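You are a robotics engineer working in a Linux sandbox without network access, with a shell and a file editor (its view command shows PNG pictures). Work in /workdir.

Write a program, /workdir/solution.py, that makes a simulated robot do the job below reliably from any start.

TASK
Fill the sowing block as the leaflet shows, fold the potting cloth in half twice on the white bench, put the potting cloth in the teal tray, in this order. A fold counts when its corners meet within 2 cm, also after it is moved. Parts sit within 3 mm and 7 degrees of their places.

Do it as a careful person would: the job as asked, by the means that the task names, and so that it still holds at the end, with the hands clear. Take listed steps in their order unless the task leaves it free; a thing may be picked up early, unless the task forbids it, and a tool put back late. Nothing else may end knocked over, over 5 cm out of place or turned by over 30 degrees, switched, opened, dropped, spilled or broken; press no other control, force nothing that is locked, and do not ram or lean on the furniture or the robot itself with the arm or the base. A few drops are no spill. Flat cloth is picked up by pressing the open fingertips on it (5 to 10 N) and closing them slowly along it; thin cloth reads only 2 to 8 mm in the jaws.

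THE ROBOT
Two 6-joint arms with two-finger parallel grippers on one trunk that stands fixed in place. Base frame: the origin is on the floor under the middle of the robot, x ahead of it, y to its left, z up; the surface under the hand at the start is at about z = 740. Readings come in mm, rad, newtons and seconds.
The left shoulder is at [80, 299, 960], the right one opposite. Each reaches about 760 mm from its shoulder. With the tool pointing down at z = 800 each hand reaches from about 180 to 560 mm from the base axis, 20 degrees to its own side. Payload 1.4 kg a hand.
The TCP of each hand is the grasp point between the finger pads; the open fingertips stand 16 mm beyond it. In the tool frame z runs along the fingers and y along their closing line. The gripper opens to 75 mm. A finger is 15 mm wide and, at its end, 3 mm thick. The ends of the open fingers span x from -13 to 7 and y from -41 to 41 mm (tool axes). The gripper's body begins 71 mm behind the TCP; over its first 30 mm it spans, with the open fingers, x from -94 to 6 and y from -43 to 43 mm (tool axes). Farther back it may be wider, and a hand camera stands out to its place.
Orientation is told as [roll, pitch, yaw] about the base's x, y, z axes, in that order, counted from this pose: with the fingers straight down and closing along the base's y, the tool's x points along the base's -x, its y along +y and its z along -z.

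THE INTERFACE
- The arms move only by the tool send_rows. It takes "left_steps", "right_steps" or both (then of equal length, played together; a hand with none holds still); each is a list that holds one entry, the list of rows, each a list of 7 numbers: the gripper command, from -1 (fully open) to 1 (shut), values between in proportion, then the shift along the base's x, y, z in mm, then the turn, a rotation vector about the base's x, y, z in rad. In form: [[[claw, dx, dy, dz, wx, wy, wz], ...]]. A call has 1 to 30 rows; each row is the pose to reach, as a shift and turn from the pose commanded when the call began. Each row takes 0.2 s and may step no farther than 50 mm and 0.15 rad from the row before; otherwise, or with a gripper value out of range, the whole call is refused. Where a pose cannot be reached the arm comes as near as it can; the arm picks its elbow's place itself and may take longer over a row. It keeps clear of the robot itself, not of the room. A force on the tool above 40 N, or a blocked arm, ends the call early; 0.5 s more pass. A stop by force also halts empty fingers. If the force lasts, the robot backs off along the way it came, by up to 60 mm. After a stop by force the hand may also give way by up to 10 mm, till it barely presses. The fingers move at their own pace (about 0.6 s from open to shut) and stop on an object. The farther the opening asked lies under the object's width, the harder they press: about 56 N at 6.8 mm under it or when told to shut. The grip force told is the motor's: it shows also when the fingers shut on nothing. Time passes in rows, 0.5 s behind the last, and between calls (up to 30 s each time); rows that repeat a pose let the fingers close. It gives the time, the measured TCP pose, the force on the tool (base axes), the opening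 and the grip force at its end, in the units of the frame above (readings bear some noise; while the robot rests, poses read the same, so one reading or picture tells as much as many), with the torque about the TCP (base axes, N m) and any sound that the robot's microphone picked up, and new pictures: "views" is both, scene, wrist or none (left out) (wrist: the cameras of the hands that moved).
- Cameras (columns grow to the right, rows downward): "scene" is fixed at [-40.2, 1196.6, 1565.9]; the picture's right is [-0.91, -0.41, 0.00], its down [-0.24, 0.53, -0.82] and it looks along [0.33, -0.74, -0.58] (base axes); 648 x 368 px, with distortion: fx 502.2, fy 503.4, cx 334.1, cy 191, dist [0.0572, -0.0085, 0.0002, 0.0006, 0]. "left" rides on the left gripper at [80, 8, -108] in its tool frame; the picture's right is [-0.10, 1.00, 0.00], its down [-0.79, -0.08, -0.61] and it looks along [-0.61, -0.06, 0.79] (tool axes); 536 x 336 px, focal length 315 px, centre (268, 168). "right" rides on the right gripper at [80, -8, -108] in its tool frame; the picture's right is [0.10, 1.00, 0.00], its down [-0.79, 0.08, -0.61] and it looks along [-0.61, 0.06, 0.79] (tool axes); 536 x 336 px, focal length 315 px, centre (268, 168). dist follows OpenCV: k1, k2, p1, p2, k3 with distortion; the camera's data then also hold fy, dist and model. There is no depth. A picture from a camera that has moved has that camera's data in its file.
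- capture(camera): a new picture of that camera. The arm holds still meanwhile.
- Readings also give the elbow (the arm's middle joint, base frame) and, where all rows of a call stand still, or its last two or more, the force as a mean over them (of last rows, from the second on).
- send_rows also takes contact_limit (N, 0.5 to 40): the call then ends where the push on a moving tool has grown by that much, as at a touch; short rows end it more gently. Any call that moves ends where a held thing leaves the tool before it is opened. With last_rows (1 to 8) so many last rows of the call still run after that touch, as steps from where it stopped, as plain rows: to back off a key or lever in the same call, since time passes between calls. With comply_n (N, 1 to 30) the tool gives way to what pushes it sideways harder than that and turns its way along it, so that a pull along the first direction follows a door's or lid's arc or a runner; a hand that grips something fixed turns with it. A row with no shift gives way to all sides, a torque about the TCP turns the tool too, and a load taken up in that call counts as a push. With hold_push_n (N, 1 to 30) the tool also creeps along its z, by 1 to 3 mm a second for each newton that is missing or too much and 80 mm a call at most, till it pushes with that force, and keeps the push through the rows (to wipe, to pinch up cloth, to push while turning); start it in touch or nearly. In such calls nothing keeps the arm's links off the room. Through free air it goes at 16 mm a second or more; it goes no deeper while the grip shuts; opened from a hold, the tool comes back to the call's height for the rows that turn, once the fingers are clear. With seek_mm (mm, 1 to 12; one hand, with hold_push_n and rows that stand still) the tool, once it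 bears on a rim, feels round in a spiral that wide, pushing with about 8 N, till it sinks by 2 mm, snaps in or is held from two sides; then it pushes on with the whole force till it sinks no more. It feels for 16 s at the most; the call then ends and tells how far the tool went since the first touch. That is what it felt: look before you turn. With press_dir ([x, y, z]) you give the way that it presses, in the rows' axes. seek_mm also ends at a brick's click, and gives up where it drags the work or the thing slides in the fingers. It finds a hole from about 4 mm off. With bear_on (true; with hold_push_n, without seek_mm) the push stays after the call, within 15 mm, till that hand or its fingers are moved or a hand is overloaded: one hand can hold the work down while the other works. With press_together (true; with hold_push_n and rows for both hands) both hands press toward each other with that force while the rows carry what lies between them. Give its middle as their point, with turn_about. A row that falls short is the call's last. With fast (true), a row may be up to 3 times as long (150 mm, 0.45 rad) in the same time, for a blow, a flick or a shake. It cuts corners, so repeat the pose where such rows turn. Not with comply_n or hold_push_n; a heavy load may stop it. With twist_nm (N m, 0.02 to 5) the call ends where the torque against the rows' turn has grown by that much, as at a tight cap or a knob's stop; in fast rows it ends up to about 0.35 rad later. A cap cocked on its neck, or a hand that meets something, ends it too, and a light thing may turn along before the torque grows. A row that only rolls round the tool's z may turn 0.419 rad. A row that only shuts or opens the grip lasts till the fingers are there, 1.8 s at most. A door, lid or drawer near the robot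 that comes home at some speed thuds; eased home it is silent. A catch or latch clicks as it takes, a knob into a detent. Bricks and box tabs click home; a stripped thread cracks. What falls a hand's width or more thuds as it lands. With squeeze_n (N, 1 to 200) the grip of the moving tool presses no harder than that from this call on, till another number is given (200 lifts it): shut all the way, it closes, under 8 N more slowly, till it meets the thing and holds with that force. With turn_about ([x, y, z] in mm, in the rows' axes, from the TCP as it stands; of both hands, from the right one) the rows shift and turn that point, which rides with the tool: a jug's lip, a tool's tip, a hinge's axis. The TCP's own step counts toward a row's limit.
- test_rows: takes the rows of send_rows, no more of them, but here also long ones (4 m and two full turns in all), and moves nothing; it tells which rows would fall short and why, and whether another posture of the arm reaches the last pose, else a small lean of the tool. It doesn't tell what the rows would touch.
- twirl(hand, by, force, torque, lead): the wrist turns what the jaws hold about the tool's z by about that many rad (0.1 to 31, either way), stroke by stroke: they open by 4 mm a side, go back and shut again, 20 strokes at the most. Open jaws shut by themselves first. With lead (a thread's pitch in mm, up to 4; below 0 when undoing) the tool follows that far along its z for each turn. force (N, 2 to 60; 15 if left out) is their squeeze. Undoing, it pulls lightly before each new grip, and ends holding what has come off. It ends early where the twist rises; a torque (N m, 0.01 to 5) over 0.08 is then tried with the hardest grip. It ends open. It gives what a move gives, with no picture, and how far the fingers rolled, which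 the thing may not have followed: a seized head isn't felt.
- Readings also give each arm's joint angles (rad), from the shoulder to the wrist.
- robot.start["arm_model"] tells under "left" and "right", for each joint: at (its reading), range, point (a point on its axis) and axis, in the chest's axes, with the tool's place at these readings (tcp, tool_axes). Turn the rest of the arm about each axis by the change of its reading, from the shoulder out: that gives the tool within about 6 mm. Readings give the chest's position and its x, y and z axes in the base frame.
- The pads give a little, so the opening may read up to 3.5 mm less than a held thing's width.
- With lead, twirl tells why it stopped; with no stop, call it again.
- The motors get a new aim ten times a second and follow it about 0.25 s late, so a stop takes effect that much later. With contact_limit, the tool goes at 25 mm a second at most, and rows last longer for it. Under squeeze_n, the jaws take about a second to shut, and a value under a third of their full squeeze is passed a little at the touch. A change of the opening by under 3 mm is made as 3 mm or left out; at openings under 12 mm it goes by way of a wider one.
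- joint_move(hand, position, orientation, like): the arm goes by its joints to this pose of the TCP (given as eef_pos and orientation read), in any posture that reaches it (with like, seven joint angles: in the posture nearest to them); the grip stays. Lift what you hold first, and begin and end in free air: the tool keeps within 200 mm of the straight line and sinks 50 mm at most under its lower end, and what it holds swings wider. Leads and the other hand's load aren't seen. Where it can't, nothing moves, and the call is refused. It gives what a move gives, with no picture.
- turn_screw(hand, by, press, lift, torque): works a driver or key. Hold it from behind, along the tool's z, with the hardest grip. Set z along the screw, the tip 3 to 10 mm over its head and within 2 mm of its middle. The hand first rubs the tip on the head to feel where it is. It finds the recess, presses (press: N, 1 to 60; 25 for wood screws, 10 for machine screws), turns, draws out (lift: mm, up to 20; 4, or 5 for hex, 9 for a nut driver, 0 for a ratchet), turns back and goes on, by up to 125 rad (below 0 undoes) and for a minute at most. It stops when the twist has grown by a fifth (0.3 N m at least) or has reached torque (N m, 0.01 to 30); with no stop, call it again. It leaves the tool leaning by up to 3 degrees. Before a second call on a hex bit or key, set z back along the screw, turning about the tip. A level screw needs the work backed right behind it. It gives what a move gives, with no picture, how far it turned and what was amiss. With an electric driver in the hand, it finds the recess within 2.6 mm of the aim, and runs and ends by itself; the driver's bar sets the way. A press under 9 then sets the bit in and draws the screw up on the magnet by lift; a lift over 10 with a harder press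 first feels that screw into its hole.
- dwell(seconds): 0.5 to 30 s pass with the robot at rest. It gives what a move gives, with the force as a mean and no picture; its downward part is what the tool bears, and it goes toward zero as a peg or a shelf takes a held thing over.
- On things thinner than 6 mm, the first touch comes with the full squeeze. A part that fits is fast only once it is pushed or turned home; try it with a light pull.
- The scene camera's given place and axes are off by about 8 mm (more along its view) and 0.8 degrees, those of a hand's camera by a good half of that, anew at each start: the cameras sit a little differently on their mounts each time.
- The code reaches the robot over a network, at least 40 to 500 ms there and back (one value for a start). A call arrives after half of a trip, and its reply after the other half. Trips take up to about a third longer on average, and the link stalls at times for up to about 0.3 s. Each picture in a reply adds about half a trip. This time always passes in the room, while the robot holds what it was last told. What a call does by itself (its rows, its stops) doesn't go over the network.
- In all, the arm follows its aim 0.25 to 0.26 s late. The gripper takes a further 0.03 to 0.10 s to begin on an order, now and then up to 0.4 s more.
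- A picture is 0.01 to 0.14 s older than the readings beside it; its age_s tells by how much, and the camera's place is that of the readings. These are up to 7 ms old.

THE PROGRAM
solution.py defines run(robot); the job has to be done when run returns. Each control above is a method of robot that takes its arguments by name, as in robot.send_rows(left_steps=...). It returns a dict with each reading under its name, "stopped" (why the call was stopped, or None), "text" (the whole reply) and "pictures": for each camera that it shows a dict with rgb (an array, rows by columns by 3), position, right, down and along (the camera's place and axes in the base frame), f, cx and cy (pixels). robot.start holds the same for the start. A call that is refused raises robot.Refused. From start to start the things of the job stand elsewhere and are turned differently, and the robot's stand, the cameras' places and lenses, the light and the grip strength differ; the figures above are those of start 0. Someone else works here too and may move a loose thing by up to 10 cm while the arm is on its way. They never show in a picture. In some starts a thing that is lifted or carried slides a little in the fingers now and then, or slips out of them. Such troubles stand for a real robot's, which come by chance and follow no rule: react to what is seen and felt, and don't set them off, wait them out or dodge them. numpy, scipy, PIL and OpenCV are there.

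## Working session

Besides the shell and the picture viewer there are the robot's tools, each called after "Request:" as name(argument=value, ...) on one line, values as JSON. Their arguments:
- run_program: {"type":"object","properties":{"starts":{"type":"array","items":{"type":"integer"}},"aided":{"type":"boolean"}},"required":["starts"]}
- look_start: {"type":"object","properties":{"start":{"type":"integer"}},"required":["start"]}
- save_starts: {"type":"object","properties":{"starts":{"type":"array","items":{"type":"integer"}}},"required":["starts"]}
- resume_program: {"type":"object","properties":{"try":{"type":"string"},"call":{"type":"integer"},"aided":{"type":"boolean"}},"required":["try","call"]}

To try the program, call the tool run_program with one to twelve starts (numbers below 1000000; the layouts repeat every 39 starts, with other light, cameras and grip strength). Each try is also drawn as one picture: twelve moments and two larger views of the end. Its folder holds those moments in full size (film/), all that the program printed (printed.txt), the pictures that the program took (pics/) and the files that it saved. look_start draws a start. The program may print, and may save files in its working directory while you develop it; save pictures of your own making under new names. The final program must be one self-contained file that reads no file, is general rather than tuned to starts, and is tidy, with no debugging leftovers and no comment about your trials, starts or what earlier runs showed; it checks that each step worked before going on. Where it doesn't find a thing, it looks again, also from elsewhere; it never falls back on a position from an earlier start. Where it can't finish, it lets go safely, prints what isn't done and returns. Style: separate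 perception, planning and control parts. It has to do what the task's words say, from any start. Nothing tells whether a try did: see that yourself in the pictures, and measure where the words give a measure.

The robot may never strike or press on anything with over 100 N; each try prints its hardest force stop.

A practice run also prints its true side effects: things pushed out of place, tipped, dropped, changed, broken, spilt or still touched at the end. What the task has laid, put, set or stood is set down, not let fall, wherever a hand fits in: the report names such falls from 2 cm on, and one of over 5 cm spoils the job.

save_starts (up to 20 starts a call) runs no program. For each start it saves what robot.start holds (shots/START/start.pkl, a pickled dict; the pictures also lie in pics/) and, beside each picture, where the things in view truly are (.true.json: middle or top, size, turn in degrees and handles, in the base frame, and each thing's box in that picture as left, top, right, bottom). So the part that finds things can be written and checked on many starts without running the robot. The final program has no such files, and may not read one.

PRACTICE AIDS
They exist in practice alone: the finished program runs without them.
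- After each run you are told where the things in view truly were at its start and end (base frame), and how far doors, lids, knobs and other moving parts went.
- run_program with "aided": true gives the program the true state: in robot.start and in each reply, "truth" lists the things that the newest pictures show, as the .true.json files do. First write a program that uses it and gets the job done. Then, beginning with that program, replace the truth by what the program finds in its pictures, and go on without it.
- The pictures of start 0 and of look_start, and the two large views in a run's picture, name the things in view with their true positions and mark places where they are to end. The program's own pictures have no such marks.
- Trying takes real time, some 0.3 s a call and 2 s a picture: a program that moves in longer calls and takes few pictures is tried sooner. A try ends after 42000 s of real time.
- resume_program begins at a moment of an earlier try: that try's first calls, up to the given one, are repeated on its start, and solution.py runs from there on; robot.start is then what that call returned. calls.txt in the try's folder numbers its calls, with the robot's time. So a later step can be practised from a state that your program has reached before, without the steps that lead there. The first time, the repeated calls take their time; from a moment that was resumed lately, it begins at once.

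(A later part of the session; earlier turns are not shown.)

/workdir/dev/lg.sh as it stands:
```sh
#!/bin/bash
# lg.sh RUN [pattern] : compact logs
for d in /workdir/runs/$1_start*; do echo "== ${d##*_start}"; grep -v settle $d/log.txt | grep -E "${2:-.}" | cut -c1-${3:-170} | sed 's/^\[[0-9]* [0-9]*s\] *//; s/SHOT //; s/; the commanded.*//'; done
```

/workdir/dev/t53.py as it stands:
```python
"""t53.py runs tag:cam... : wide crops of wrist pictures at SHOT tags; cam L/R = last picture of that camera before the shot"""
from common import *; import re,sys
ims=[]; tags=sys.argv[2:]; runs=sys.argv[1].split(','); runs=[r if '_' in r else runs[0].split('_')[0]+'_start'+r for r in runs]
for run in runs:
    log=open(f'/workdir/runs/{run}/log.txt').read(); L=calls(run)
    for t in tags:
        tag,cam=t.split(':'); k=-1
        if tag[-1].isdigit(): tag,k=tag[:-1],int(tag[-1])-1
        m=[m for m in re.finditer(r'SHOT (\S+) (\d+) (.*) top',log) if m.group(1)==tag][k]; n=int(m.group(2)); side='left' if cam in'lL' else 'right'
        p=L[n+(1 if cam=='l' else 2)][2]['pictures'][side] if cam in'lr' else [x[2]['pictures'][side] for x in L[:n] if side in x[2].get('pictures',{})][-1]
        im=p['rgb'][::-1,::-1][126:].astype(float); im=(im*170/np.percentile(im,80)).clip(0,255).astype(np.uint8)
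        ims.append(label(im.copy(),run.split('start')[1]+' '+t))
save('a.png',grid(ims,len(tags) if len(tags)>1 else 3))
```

Request:
run_program(starts=[16,55,94,133,172,211,250,11,12,13], aided=true)

```text
start 16: the program ran to its end; ended at 288 s after 173 calls; force stops 0; side effects: potting cloth is still touched; picture: runs/052_start16/film.png
truly, at the start (base frame, mm): sowing block middle [499.0, 247.0, 754.0], turned -96.0 degrees; red seed tube middle [197.0, 170.0, 769.0], turned -68.0 degrees; yellow seed tube middle [308.0, 392.0, 769.0], turned 50.0 degrees; blue seed tube middle [356.0, 390.0, 769.0], turned -172.0 degrees; green seed tube middle [210.0, 452.0, 769.0], turned -107.0 degrees; purple seed tube middle [184.0, 294.0, 769.0], turned -54.0 degrees; soil tamper middle [307.0, 143.0, 775.0], turned 129.0 degrees; dust blower middle [359.0, 301.0, 782.0], turned -43.0 degrees; leaf brush middle [221.0, 356.0, 781.0], turned 102.0 degrees; dropper bottle middle [277.0, 293.0, 780.0], turned -9.0 degrees; seedling dibber middle [312.0, 219.0, 784.0], turned -116.0 degrees; potting cloth middle [379.0, -95.0, 741.0], its own corners [[187.0, 54.0, 742.0], [221.0, -268.0, 741.0], [562.0, -238.0, 741.0], [528.0, 84.0, 741.0]], 100% lying open; white bench top [498.0, -50.0, 740.0], turned -90.0 degrees; teal tray top [497.0, -458.0, 744.0], turned -101.0 degrees
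truly, at the end (base frame, mm): sowing block middle [499.0, 247.0, 754.0], turned -96.0 degrees; red seed tube middle [197.0, 170.0, 769.0], turned -68.0 degrees; yellow seed tube middle [308.0, 392.0, 769.0], turned 50.0 degrees; blue seed tube middle [356.0, 390.0, 769.0], turned -172.0 degrees; green seed tube middle [210.0, 452.0, 769.0], turned -107.0 degrees; purple seed tube middle [184.0, 294.0, 769.0], turned -54.0 degrees; soil tamper middle [307.0, 143.0, 775.0], turned 129.0 degrees; dust blower middle [359.0, 301.0, 782.0], turned -43.0 degrees; leaf brush middle [221.0, 356.0, 781.0], turned 102.0 degrees; dropper bottle middle [277.0, 293.0, 780.0], turned -9.0 degrees; seedling dibber middle [312.0, 219.0, 784.0], turned -116.0 degrees; potting cloth middle [517.0, -101.0, 753.0], its own corners [[689.0, -160.0, 741.0], [413.0, -86.0, 741.0], [415.0, -136.0, 741.0], [682.0, -156.0, 743.0]], 43% lying open; white bench top [498.0, -50.0, 740.0], turned -90.0 degrees; teal tray top [497.0, -458.0, 744.0], turned -101.0 degrees; teal tray middle [497.0, -458.0, 752.0], turned -101.0 degrees; sowing leaflet middle [720.0, 210.0, 873.0], turned -87.0 degrees

start 55: the program ran to its end; ended at 249 s after 148 calls; force stops 0; side effects: potting cloth is still touched; picture: runs/052_start55/film.png
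truly, at the start (base frame, mm): sowing block middle [499.0, 247.0, 754.0], turned -96.0 degrees; red seed tube middle [197.0, 170.0, 769.0], turned -68.0 degrees; yellow seed tube middle [308.0, 392.0, 769.0], turned 50.0 degrees; blue seed tube middle [356.0, 390.0, 769.0], turned -172.0 degrees; green seed tube middle [210.0, 452.0, 769.0], turned -107.0 degrees; purple seed tube middle [184.0, 294.0, 769.0], turned -54.0 degrees; soil tamper middle [307.0, 143.0, 775.0], turned 129.0 degrees; dust blower middle [359.0, 301.0, 782.0], turned -43.0 degrees; leaf brush middle [221.0, 356.0, 781.0], turned 102.0 degrees; dropper bottle middle [277.0, 293.0, 780.0], turned -9.0 degrees; seedling dibber middle [312.0, 219.0, 784.0], turned -116.0 degrees; potting cloth middle [379.0, -95.0, 741.0], its own corners [[187.0, 54.0, 742.0], [221.0, -268.0, 741.0], [562.0, -238.0, 741.0], [528.0, 84.0, 741.0]], 100% lying open; white bench top [498.0, -50.0, 740.0], turned -90.0 degrees; sowing leaflet middle [720.0, 210.0, 873.0], turned -87.0 degrees
truly, at the end (base frame, mm): sowing block middle [499.0, 247.0, 754.0], turned -96.0 degrees; yellow seed tube middle [308.0, 392.0, 769.0], turned 50.0 degrees; blue seed tube middle [356.0, 390.0, 769.0], turned -172.0 degrees; green seed tube middle [210.0, 452.0, 769.0], turned -107.0 degrees; purple seed tube middle [184.0, 294.0, 769.0], turned -54.0 degrees; soil tamper middle [307.0, 143.0, 775.0], turned 129.0 degrees; dust blower middle [359.0, 301.0, 782.0], turned -43.0 degrees; leaf brush middle [221.0, 356.0, 781.0], turned 102.0 degrees; dropper bottle middle [277.0, 293.0, 780.0], turned -9.0 degrees; seedling dibber middle [312.0, 219.0, 784.0], turned -116.0 degrees; potting cloth middle [523.0, -95.0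, 763.0], its own corners [[686.0, -170.0, 741.0], [362.0, -165.0, 741.0], [467.0, -148.0, 789.0], [671.0, -168.0, 743.0]], 45% lying open; white bench top [498.0, -50.0, 740.0], turned -90.0 degrees; teal tray top [497.0, -458.0, 744.0], turned -101.0 degrees; teal tray middle [497.0, -458.0, 752.0], turned -101.0 degrees; sowing leaflet middle [720.0, 210.0, 873.0], turned -87.0 degrees

start 94: the program ran to its end; ended at 266 s after 168 calls; force stops 0; side effects: potting cloth is still touched; picture: runs/052_start94/film.png
truly, at the start (base frame, mm): sowing block middle [499.0, 247.0, 754.0], turned -96.0 degrees; red seed tube middle [197.0, 170.0, 769.0], turned -68.0 degrees; yellow seed tube middle [308.0, 392.0, 769.0], turned 50.0 degrees; blue seed tube middle [356.0, 390.0, 769.0], turned -172.0 degrees; green seed tube middle [210.0, 452.0, 769.0], turned -107.0 degrees; purple seed tube middle [184.0, 294.0, 769.0], turned -54.0 degrees; soil tamper middle [307.0, 143.0, 775.0], turned 129.0 degrees; dust blower middle [359.0, 301.0, 782.0], turned -43.0 degrees; leaf brush middle [221.0, 356.0, 781.0], turned 102.0 degrees; dropper bottle middle [277.0, 293.0, 780.0], turned -9.0 degrees; seedling dibber middle [312.0, 219.0, 784.0], turned -116.0 degrees; potting cloth middle [379.0, -95.0, 741.0], its own corners [[187.0, 54.0, 742.0], [221.0, -268.0, 741.0], [562.0, -238.0, 741.0], [528.0, 84.0, 741.0]], 100% lying open; white bench top [498.0, -50.0, 740.0], turned -90.0 degrees
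truly, at the end (base frame, mm): sowing block middle [499.0, 247.0, 754.0], turned -96.0 degrees; red seed tube middle [197.0, 170.0, 769.0], turned -68.0 degrees; yellow seed tube middle [308.0, 392.0, 769.0], turned 50.0 degrees; blue seed tube middle [356.0, 390.0, 769.0], turned -172.0 degrees; green seed tube middle [210.0, 452.0, 769.0], turned -107.0 degrees; purple seed tube middle [184.0, 294.0, 769.0], turned -54.0 degrees; soil tamper middle [307.0, 143.0, 775.0], turned 129.0 degrees; dust blower middle [359.0, 301.0, 782.0], turned -43.0 degrees; leaf brush middle [221.0, 356.0, 781.0], turned 102.0 degrees; dropper bottle middle [277.0, 293.0, 780.0], turned -9.0 degrees; seedling dibber middle [312.0, 219.0, 784.0], turned -116.0 degrees; potting cloth middle [510.0, -89.0, 753.0], its own corners [[674.0, -170.0, 741.0], [433.0, -57.0, 741.0], [428.0, -98.0, 741.0], [665.0, -167.0, 743.0]], 43% lying open; white bench top [498.0, -50.0, 740.0], turned -90.0 degrees; teal tray top [497.0, -458.0, 744.0], turned -101.0 degrees; teal tray middle [497.0, -458.0, 752.0], turned -101.0 degrees; sowing leaflet middle [720.0, 210.0, 873.0], turned -87.0 degrees

start 133: the program ran to its end; ended at 345 s after 172 calls; force stops 0; side effects: potting cloth is still touched; picture: runs/052_start133/film.png
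truly, at the start (base frame, mm): sowing block middle [499.0, 247.0, 754.0], turned -96.0 degrees; red seed tube middle [197.0, 170.0, 769.0], turned -68.0 degrees; yellow seed tube middle [308.0, 392.0, 769.0], turned 50.0 degrees; blue seed tube middle [356.0, 390.0, 769.0], turned -172.0 degrees; green seed tube middle [210.0, 452.0, 769.0], turned -107.0 degrees; purple seed tube middle [184.0, 294.0, 769.0], turned -54.0 degrees; soil tamper middle [307.0, 143.0, 775.0], turned 129.0 degrees; dust blower middle [359.0, 301.0, 782.0], turned -43.0 degrees; leaf brush middle [221.0, 356.0, 781.0], turned 102.0 degrees; dropper bottle middle [277.0, 293.0, 780.0], turned -9.0 degrees; seedling dibber middle [312.0, 219.0, 784.0], turned -116.0 degrees; potting cloth middle [379.0, -95.0, 741.0], its own corners [[187.0, 54.0, 742.0], [221.0, -268.0, 741.0], [562.0, -238.0, 741.0], [528.0, 84.0, 741.0]], 100% lying open; white bench top [498.0, -50.0, 740.0], turned -90.0 degrees; teal tray top [497.0, -458.0, 744.0], turned -101.0 degrees
truly, at the end (base frame, mm): sowing block middle [499.0, 247.0, 754.0], turned -96.0 degrees; yellow seed tube middle [308.0, 392.0, 769.0], turned 50.0 degrees; blue seed tube middle [356.0, 390.0, 769.0], turned -172.0 degrees; green seed tube middle [210.0, 452.0, 769.0], turned -107.0 degrees; purple seed tube middle [184.0, 294.0, 769.0], turned -54.0 degrees; soil tamper middle [307.0, 143.0, 775.0], turned 129.0 degrees; dust blower middle [359.0, 301.0, 782.0], turned -43.0 degrees; leaf brush middle [221.0, 356.0, 781.0], turned 102.0 degrees; dropper bottle middle [277.0, 293.0, 780.0], turned -9.0 degrees; seedling dibber middle [312.0, 219.0, 784.0], turned -116.0 degrees; potting cloth middle [502.0, -88.0, 754.0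], its own corners [[671.0, -157.0, 741.0], [421.0, -58.0, 741.0], [402.0, -89.0, 741.0], [662.0, -154.0, 743.0]], 42% lying open; white bench top [498.0, -50.0, 740.0], turned -90.0 degrees; teal tray top [497.0, -458.0, 744.0], turned -101.0 degrees; teal tray middle [497.0, -458.0, 752.0], turned -101.0 degrees; sowing leaflet middle [720.0, 210.0, 873.0], turned -87.0 degrees; potted blunt-leaved haworthia middle [778.0, -390.0, 778.0], turned -95.0 degrees

start 172: the program ran to its end; ended at 314 s after 168 calls; force stops 0; side effects: potting cloth is still touched; picture: runs/052_start172/film.png
truly, at the start (base frame, mm): sowing block middle [499.0, 247.0, 754.0], turned -96.0 degrees; red seed tube middle [197.0, 170.0, 769.0], turned -68.0 degrees; yellow seed tube middle [308.0, 392.0, 769.0], turned 50.0 degrees; blue seed tube middle [356.0, 390.0, 769.0], turned -172.0 degrees; green seed tube middle [210.0, 452.0, 769.0], turned -107.0 degrees; purple seed tube middle [184.0, 294.0, 769.0], turned -54.0 degrees; soil tamper middle [307.0, 143.0, 775.0], turned 129.0 degrees; dust blower middle [359.0, 301.0, 782.0], turned -43.0 degrees; leaf brush middle [221.0, 356.0, 781.0], turned 102.0 degrees; dropper bottle middle [277.0, 293.0, 780.0], turned -9.0 degrees; seedling dibber middle [312.0, 219.0, 784.0], turned -116.0 degrees; potting cloth middle [379.0, -95.0, 741.0], its own corners [[187.0, 54.0, 742.0], [221.0, -268.0, 741.0], [562.0, -238.0, 741.0], [528.0, 84.0, 741.0]], 100% lying open; white bench top [498.0, -50.0, 740.0], turned -90.0 degrees; sowing leaflet middle [720.0, 210.0, 873.0], turned -87.0 degrees
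truly, at the end (base frame, mm): sowing block middle [499.0, 247.0, 754.0], turned -96.0 degrees; red seed tube middle [197.0, 170.0, 769.0], turned -68.0 degrees; yellow seed tube middle [308.0, 392.0, 769.0], turned 50.0 degrees; blue seed tube middle [356.0, 390.0, 769.0], turned -172.0 degrees; green seed tube middle [210.0, 452.0, 769.0], turned -107.0 degrees; purple seed tube middle [184.0, 294.0, 769.0], turned -54.0 degrees; soil tamper middle [307.0, 143.0, 775.0], turned 129.0 degrees; dust blower middle [359.0, 301.0, 782.0], turned -43.0 degrees; leaf brush middle [221.0, 356.0, 781.0], turned 102.0 degrees; dropper bottle middle [277.0, 293.0, 780.0], turned -9.0 degrees; seedling dibber middle [312.0, 219.0, 784.0], turned -116.0 degrees; potting cloth middle [510.0, -92.0, 755.0], its own corners [[673.0, -173.0, 741.0], [441.0, -51.0, 741.0], [424.0, -80.0, 741.0], [664.0, -170.0, 743.0]], 42% lying open; white bench top [498.0, -50.0, 740.0], turned -90.0 degrees; teal tray top [497.0, -458.0, 744.0], turned -101.0 degrees; teal tray middle [497.0, -458.0, 752.0], turned -101.0 degrees; sowing leaflet middle [720.0, 210.0, 873.0], turned -87.0 degrees

start 211: the program ran to its end; ended at 277 s after 172 calls; force stops 0; side effects: potting cloth is still touched; picture: runs/052_start211/film.png
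truly, at the start (base frame, mm): sowing block middle [499.0, 247.0, 754.0], turned -96.0 degrees; red seed tube middle [197.0, 170.0, 769.0], turned -68.0 degrees; yellow seed tube middle [308.0, 392.0, 769.0], turned 50.0 degrees; blue seed tube middle [356.0, 390.0, 769.0], turned -172.0 degrees; green seed tube middle [210.0, 452.0, 769.0], turned -107.0 degrees; purple seed tube middle [184.0, 294.0, 769.0], turned -54.0 degrees; soil tamper middle [307.0, 143.0, 775.0], turned 129.0 degrees; dust blower middle [359.0, 301.0, 782.0], turned -43.0 degrees; leaf brush middle [221.0, 356.0, 781.0], turned 102.0 degrees; dropper bottle middle [277.0, 293.0, 780.0], turned -9.0 degrees; seedling dibber middle [312.0, 219.0, 784.0], turned -116.0 degrees; potting cloth middle [379.0, -95.0, 741.0], its own corners [[187.0, 54.0, 742.0], [221.0, -268.0, 741.0], [562.0, -238.0, 741.0], [528.0, 84.0, 741.0]], 100% lying open; white bench top [498.0, -50.0, 740.0], turned -90.0 degrees
truly, at the end (base frame, mm): sowing block middle [499.0, 247.0, 754.0], turned -96.0 degrees; red seed tube middle [197.0, 170.0, 769.0], turned -68.0 degrees; yellow seed tube middle [308.0, 392.0, 769.0], turned 50.0 degrees; blue seed tube middle [356.0, 390.0, 769.0], turned -172.0 degrees; green seed tube middle [210.0, 452.0, 769.0], turned -107.0 degrees; purple seed tube middle [184.0, 294.0, 769.0], turned -54.0 degrees; soil tamper middle [307.0, 143.0, 775.0], turned 129.0 degrees; dust blower middle [359.0, 301.0, 782.0], turned -43.0 degrees; leaf brush middle [221.0, 356.0, 781.0], turned 102.0 degrees; dropper bottle middle [277.0, 293.0, 780.0], turned -9.0 degrees; seedling dibber middle [312.0, 219.0, 784.0], turned -116.0 degrees; potting cloth middle [514.0, -98.0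, 753.0], its own corners [[687.0, -157.0, 741.0], [412.0, -101.0, 741.0], [429.0, -115.0, 743.0], [678.0, -155.0, 743.0]], 44% lying open; white bench top [498.0, -50.0, 740.0], turned -90.0 degrees; teal tray top [497.0, -458.0, 744.0], turned -101.0 degrees; teal tray middle [497.0, -458.0, 752.0], turned -101.0 degrees; sowing leaflet middle [720.0, 210.0, 873.0], turned -87.0 degrees

start 250: the program ran to its end; ended at 287 s after 174 calls; force stops 0; side effects: potting cloth is still touched; picture: runs/052_start250/film.png
truly, at the start (base frame, mm): sowing block middle [499.0, 247.0, 754.0], turned -96.0 degrees; red seed tube middle [197.0, 170.0, 769.0], turned -68.0 degrees; yellow seed tube middle [308.0, 392.0, 769.0], turned 50.0 degrees; blue seed tube middle [356.0, 390.0, 769.0], turned -172.0 degrees; green seed tube middle [210.0, 452.0, 769.0], turned -107.0 degrees; purple seed tube middle [184.0, 294.0, 769.0], turned -54.0 degrees; soil tamper middle [307.0, 143.0, 775.0], turned 129.0 degrees; dust blower middle [359.0, 301.0, 782.0], turned -43.0 degrees; leaf brush middle [221.0, 356.0, 781.0], turned 102.0 degrees; dropper bottle middle [277.0, 293.0, 780.0], turned -9.0 degrees; seedling dibber middle [312.0, 219.0, 784.0], turned -116.0 degrees; potting cloth middle [379.0, -95.0, 741.0], its own corners [[187.0, 54.0, 742.0], [221.0, -268.0, 741.0], [562.0, -238.0, 741.0], [528.0, 84.0, 741.0]], 100% lying open; white bench top [498.0, -50.0, 740.0], turned -90.0 degrees; sowing leaflet middle [720.0, 210.0, 873.0], turned -87.0 degrees
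truly, at the end (base frame, mm): sowing block middle [499.0, 247.0, 754.0], turned -96.0 degrees; red seed tube middle [197.0, 170.0, 769.0], turned -68.0 degrees; yellow seed tube middle [308.0, 392.0, 769.0], turned 50.0 degrees; blue seed tube middle [356.0, 390.0, 769.0], turned -172.0 degrees; green seed tube middle [210.0, 452.0, 769.0], turned -107.0 degrees; purple seed tube middle [184.0, 294.0, 769.0], turned -54.0 degrees; soil tamper middle [307.0, 143.0, 775.0], turned 129.0 degrees; dust blower middle [359.0, 301.0, 782.0], turned -43.0 degrees; leaf brush middle [221.0, 356.0, 781.0], turned 102.0 degrees; dropper bottle middle [277.0, 293.0, 780.0], turned -9.0 degrees; seedling dibber middle [312.0, 219.0, 784.0], turned -116.0 degrees; potting cloth middle [503.0, -94.0, 752.0], its own corners [[673.0, -161.0, 741.0], [447.0, -79.0, 741.0], [371.0, -143.0, 741.0], [663.0, -159.0, 743.0]], 43% lying open; white bench top [498.0, -50.0, 740.0], turned -90.0 degrees; teal tray middle [497.0, -458.0, 752.0], turned -101.0 degrees; sowing leaflet middle [720.0, 210.0, 873.0], turned -87.0 degrees

start 11: the program ran to its end; ended at 286 s after 147 calls; force stops 0; side effects: potting cloth is still touched; picture: runs/052_start11/film.png
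truly, at the start (base frame, mm): sowing block middle [598.0, 337.0, 754.0], turned -72.0 degrees; red seed tube middle [437.0, 446.0, 769.0], turned 99.0 degrees; yellow seed tube middle [401.0, 359.0, 769.0], turned -3.0 degrees; blue seed tube middle [552.0, 142.0, 769.0], turned 13.0 degrees; green seed tube middle [464.0, 218.0, 769.0], turned -7.0 degrees; purple seed tube middle [344.0, 147.0, 769.0], turned 26.0 degrees; soil tamper middle [332.0, 318.0, 775.0], turned -93.0 degrees; dust blower middle [287.0, 375.0, 782.0], turned 103.0 degrees; leaf brush middle [390.0, 304.0, 781.0], turned -36.0 degrees; dropper bottle middle [473.0, 120.0, 780.0], turned 164.0 degrees; seedling dibber middle [300.0, 211.0, 784.0], turned 17.0 degrees; potting cloth middle [457.0, -96.0, 741.0], its own corners [[272.0, 62.0, 742.0], [291.0, -261.0, 741.0], [634.0, -247.0, 741.0], [614.0, 76.0, 741.0]], 100% lying open; white bench top [598.0, -50.0, 740.0], turned -90.0 degrees; teal tray top [582.0, -432.0, 744.0], turned -78.0 degrees
truly, at the end (base frame, mm): sowing block middle [598.0, 337.0, 754.0], turned -72.0 degrees; red seed tube middle [437.0, 446.0, 769.0], turned 99.0 degrees; yellow seed tube middle [401.0, 359.0, 769.0], turned -3.0 degrees; blue seed tube middle [552.0, 142.0, 769.0], turned 13.0 degrees; green seed tube middle [464.0, 218.0, 769.0], turned -7.0 degrees; purple seed tube middle [344.0, 147.0, 769.0], turned 26.0 degrees; soil tamper middle [332.0, 318.0, 775.0], turned -93.0 degrees; dust blower middle [287.0, 375.0, 782.0], turned 103.0 degrees; leaf brush middle [390.0, 304.0, 781.0], turned -36.0 degrees; dropper bottle middle [474.0, 120.0, 780.0], turned 166.0 degrees; seedling dibber middle [300.0, 211.0, 784.0], turned 17.0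 degrees; potting cloth middle [516.0, -85.0, 765.0], its own corners [[676.0, -160.0, 741.0], [352.0, -161.0, 741.0], [402.0, -59.0, 791.0], [667.0, -158.0, 743.0]], 45% lying open; white bench top [598.0, -50.0, 740.0], turned -90.0 degrees; teal tray top [582.0, -432.0, 744.0], turned -78.0 degrees; teal tray middle [582.0, -432.0, 752.0], turned -78.0 degrees

start 12: the program ran to its end; ended at 273 s after 173 calls; force stops 0; side effects: potting cloth is still touched; picture: runs/052_start12/film.png
truly, at the start (base frame, mm): sowing block middle [676.0, 299.0, 754.0], turned -73.0 degrees; red seed tube middle [481.0, 439.0, 769.0], turned 110.0 degrees; yellow seed tube middle [379.0, 232.0, 769.0], turned 161.0 degrees; blue seed tube middle [474.0, 162.0, 769.0], turned 109.0 degrees; green seed tube middle [332.0, 110.0, 769.0], turned 102.0 degrees; purple seed tube middle [336.0, 291.0, 769.0], turned 71.0 degrees; soil tamper middle [529.0, 166.0, 775.0], turned 84.0 degrees; dust blower middle [478.0, 251.0, 782.0], turned -126.0 degrees; leaf brush middle [537.0, 346.0, 781.0], turned -121.0 degrees; dropper bottle middle [431.0, 111.0, 780.0], turned -172.0 degrees; seedling dibber middle [367.0, 346.0, 784.0], turned 129.0 degrees; potting cloth middle [532.0, -103.0, 741.0], its own corners [[341.0, 47.0, 742.0], [373.0, -275.0, 741.0], [714.0, -247.0, 741.0], [682.0, 75.0, 741.0]], 100% lying open; white bench top [648.0, -50.0, 740.0], turned -90.0 degrees; teal tray top [624.0, -404.0, 744.0], turned -89.0 degrees
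truly, at the end (base frame, mm): sowing block middle [676.0, 299.0, 754.0], turned -73.0 degrees; red seed tube middle [481.0, 439.0, 769.0], turned 110.0 degrees; yellow seed tube middle [379.0, 232.0, 769.0], turned 161.0 degrees; blue seed tube middle [474.0, 162.0, 769.0], turned 109.0 degrees; green seed tube middle [332.0, 110.0, 769.0], turned 102.0 degrees; purple seed tube middle [336.0, 291.0, 769.0], turned 71.0 degrees; soil tamper middle [529.0, 166.0, 775.0], turned 84.0 degrees; dust blower middle [478.0, 251.0, 782.0], turned -126.0 degrees; leaf brush middle [537.0, 346.0, 781.0], turned -121.0 degrees; dropper bottle middle [453.0, 118.0, 780.0], turned -121.0 degrees; seedling dibber middle [367.0, 346.0, 784.0], turned 129.0 degrees; potting cloth middle [514.0, -84.0, 754.0], its own corners [[679.0, -153.0, 741.0], [414.0, -100.0, 741.0], [410.0, -81.0, 741.0], [669.0, -153.0, 743.0]], 40% lying open; white bench top [648.0, -50.0, 740.0], turned -90.0 degrees; teal tray middle [624.0, -404.0, 752.0], turned -89.0 degrees

start 13: the program ran to its end; ended at 382 s after 190 calls; force stops 0; side effects: potting cloth is still touched; picture: runs/052_start13/film.png
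truly, at the start (base frame, mm): sowing block middle [623.0, 280.0, 754.0], turned -88.0 degrees; red seed tube middle [672.0, 474.0, 769.0], turned 107.0 degrees; yellow seed tube middle [474.0, 239.0, 769.0], turned 177.0 degrees; blue seed tube middle [526.0, 207.0, 769.0], turned 41.0 degrees; green seed tube middle [496.0, 316.0, 769.0], turned -158.0 degrees; purple seed tube middle [453.0, 480.0, 769.0], turned 36.0 degrees; soil tamper middle [341.0, 192.0, 775.0], turned -159.0 degrees; dust blower middle [434.0, 379.0, 782.0], turned -24.0 degrees; leaf brush middle [400.0, 163.0, 781.0], turned -118.0 degrees; dropper bottle middle [465.0, 160.0, 780.0], turned 138.0 degrees; seedling dibber middle [386.0, 468.0, 784.0], turned -163.0 degrees; potting cloth middle [562.0, -51.0, 741.0], its own corners [[371.0, 99.0, 742.0], [403.0, -223.0, 741.0], [744.0, -195.0, 741.0], [712.0, 127.0, 741.0]], 100% lying open; white bench top [648.0, 0.0, 740.0], turned -90.0 degrees; teal tray top [611.0, -352.0, 744.0], turned -95.0 degrees
truly, at the end (base frame, mm): sowing block middle [623.0, 280.0, 754.0], turned -88.0 degrees; red seed tube middle [672.0, 474.0, 769.0], turned 107.0 degrees; yellow seed tube middle [474.0, 239.0, 769.0], turned 177.0 degrees; blue seed tube middle [526.0, 207.0, 769.0], turned 41.0 degrees; green seed tube middle [496.0, 316.0, 769.0], turned -158.0 degrees; purple seed tube middle [453.0, 480.0, 769.0], turned 36.0 degrees; soil tamper middle [341.0, 192.0, 775.0], turned -159.0 degrees; dust blower middle [434.0, 379.0, 782.0], turned -24.0 degrees; leaf brush middle [400.0, 163.0, 781.0], turned -118.0 degrees; dropper bottle middle [465.0, 160.0, 780.0], turned 138.0 degrees; seedling dibber middle [386.0, 468.0, 784.0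], turned -163.0 degrees; potting cloth middle [487.0, -73.0, 761.0], its own corners [[648.0, -163.0, 741.0], [385.0, -43.0, 741.0], [338.0, -64.0, 741.0], [632.0, -159.0, 743.0]], 40% lying open; white bench top [648.0, 0.0, 740.0], turned -90.0 degrees; teal tray top [611.0, -352.0, 744.0], turned -95.0 degrees; teal tray middle [611.0, -352.0, 752.0], turned -95.0 degrees
```

```bash
cd /workdir; dev/lg.sh 052 'RESULT (flat|under|hang|mid|P|FAIL)|STOP' 140; python3 dev/t53.py 052_start16,211,94 press:l beak:r under:r push:r over:r gripped:r
```

```text
== 11
STOP stopped in row 6 (left hand): the held thing left the tool
RESULT flat 2,2,0 -2,2,2 lifted 1.8 -14,29,0 42,128,50
== 12
RESULT flat 3,-1,0 -2,0,1 lifted 2.9 42,111,0 38,108,27
RESULT under 55,111,0 68,119,27 push 66,108,0 71,119,37 over 45,91,0 42,111,0 grip 0.0 -66,-12,20 -85,-11,19
== 13
RESULT flat 3,3,0 0,2,2 lifted 3.0 64,149,22 18,146,57
RESULT under 71,152,21 39,161,57 push 87,143,19 43,139,48 over 30,151,0 -18,131,0 grip 0.0 -127,-5,11 -111,28,-26
== 133
RESULT flat 2,2,0 -2,1,2 lifted 3.0 42,131,15 40,126,41
RESULT under 67,132,13 68,123,37 push 61,138,18 72,119,38 over 57,141,0 36,112,0 grip 0.0 -113,-27,38 -86,-10,19
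== 16
RESULT flat 3,2,0 0,0,2 lifted 5.1 21,99,0 23,102,8
RESULT under 40,117,0 50,114,6 push 46,125,0 63,103,8 over 44,126,0 38,76,0 grip 0.0 -98,-20,28 -49,-13,20
== 172
RESULT flat 0,2,0 -2,2,2 lifted 3.0 42,123,0 36,119,12
RESULT under 61,134,0 69,124,11 push 63,134,2 79,120,15 over 74,146,0 56,118,0 grip 0.0 -116,-36,50 -89,-23,35
== 211
RESULT flat 6,1,0 0,1,2 lifted 3.4 27,101,0 31,109,11
RESULT under 46,110,0 58,113,8 push 51,113,0 68,110,8 over 45,109,0 59,93,2 grip 0.0 -83,-13,24 -65,-23,32
== 250
STOP stopped in row 5 (right hand): the held thing left the tool
RESULT flat 2,4,0 -1,2,2 lifted 3.2 56,123,1 28,116,29
RESULT under 79,128,3 72,124,26 push 85,125,2 81,115,24 over 86,120,0 4,64,0 grip 0.0 -89,-46,60 -42,11,-7
== 55
STOP stopped in row 5 (left hand): the held thing left the tool
RESULT flat 4,0,0 -1,2,1 lifted 1.8 -11,33,0 97,47,44
== 94
STOP stopped in row 6 (left hand): the held thing left the tool
RESULT flat 0,3,0 -3,1,2 lifted 3.5 39,117,0 42,122,9
RESULT under 48,124,0 56,120,11 push 65,132,0 70,117,10 over 66,133,0 59,93,0 grip 0.0 -106,-30,45 -66,-23,37
```

View /workdir/view/a.png

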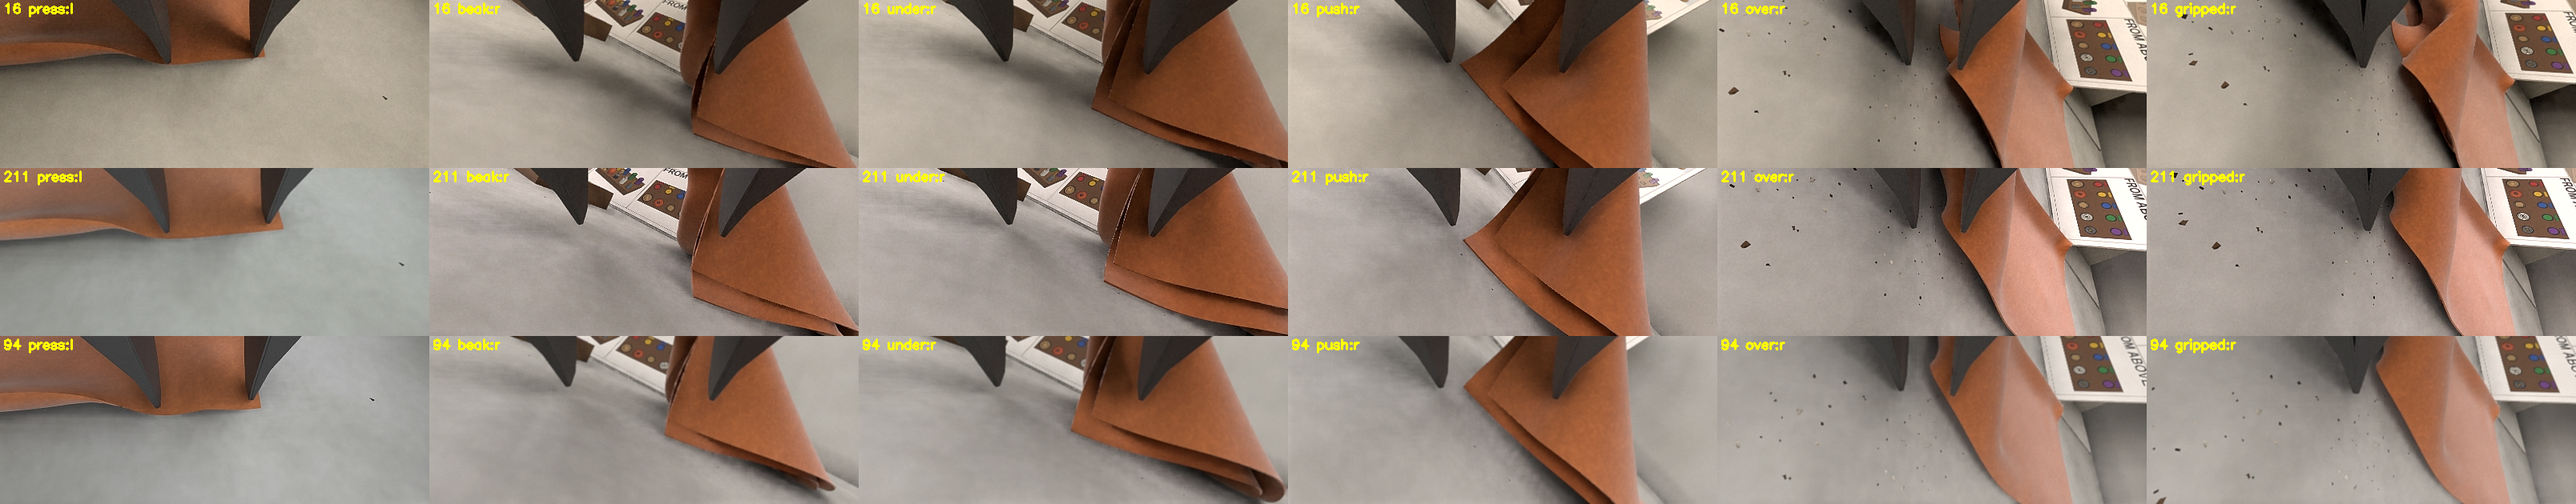

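```bash
cd /workdir; cat dev/t60.py; ls toy dev
```

```text
import glob,re,numpy as np,itertools,sys
for run in sys.argv[1:]:
  for d in sorted(glob.glob(f'/workdir/runs/{run}_start*')):
    L=open(d+'/log.txt').read().splitlines()
    for i,l in enumerate(L):
        if 'RESULT P fold' in l:
            P=np.array([[int(v) for v in p.split(',')] for p in l.split('|')[1].split()]); sh=[x for x in L[:i] if 'SHOT fold' in x][-1]
            z=[int(p.split(',')[2]) for p in re.findall(r'-?\d+,-?\d+,-?\d+',sh)]; o=np.argsort(z,kind='stable')
            sp=lambda idx:max(np.linalg.norm(P[a]-P[b]) for a,b in itertools.combinations(idx,2))
            print(d.split('/')[-1][:3],d.split('start')[1].rjust(3),'all %3d low3 %3d'%(sp(o),sp(o[:3])),'z',z,'rel c1..3',*['%d,%d'%tuple(p) for p in P[1:]-P[0]]); break
dev:
_kin_part.py
armarm.pkl
build.sh
calib.pkl
cals.py
cb.py
ch.py
ci.py
cj.py
ck.py
cl.py
clothlib.py
common.py
cw.py
cx.py
cy.py
cz.py
devhead.py
e1.py
e2.py
e3.py
e4.py
e5.py
e6.py
e7.py
errmodel.py
explib.py
explib2.py
fake.py
finger.pkl
fitblock.py
fitfinger.py
fitprof.py
kin.py
layouts.pkl
lg.sh
lib.py
log.txt
mkcal.py
off.py
pic.py
shots.py
show.py
sights.pkl
t1.py
t10.py
t11.py
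t12.py
t13.py
t14.py
t15.py
t16.py
t17.py
t18.py
t19.py
t2.py
t20.py
t21.py
t22.py
t23.py
t24.py
t25.py
t26.py
t27.py
t28.py
t29.py
t3.py
t30.py
t31.py
t32.py
t33.py
t34.py
t35.py
t36.py
t37.py
t38.py
t4.py
t40.py
t41.py
t42.py
t43.py
t44.py
t45.py
t46.py
t47.py
t48.py
t49.py
t5.py
t50.py
t51.py
t52.py
t53.py
t54.py
t55.py
t56.py
t57.py
t58.py
t59.py
t6.py
t60.py
t61.py
t7.py
t8.py
t9.py
tags.py
tr.sh
tt.py
x1.py
x2.py
x3.py
x4.py
x5.py
x6.py
x7.py
x8.py

toy:
MUJOCO_LOG.TXT
a1.py
a2.py
a3.py
b1.py
cat.py
o1.txt
o2.txt
ops.py
s1.npy
s3.npy
s6.npy
s6b.npy
toy.py
```

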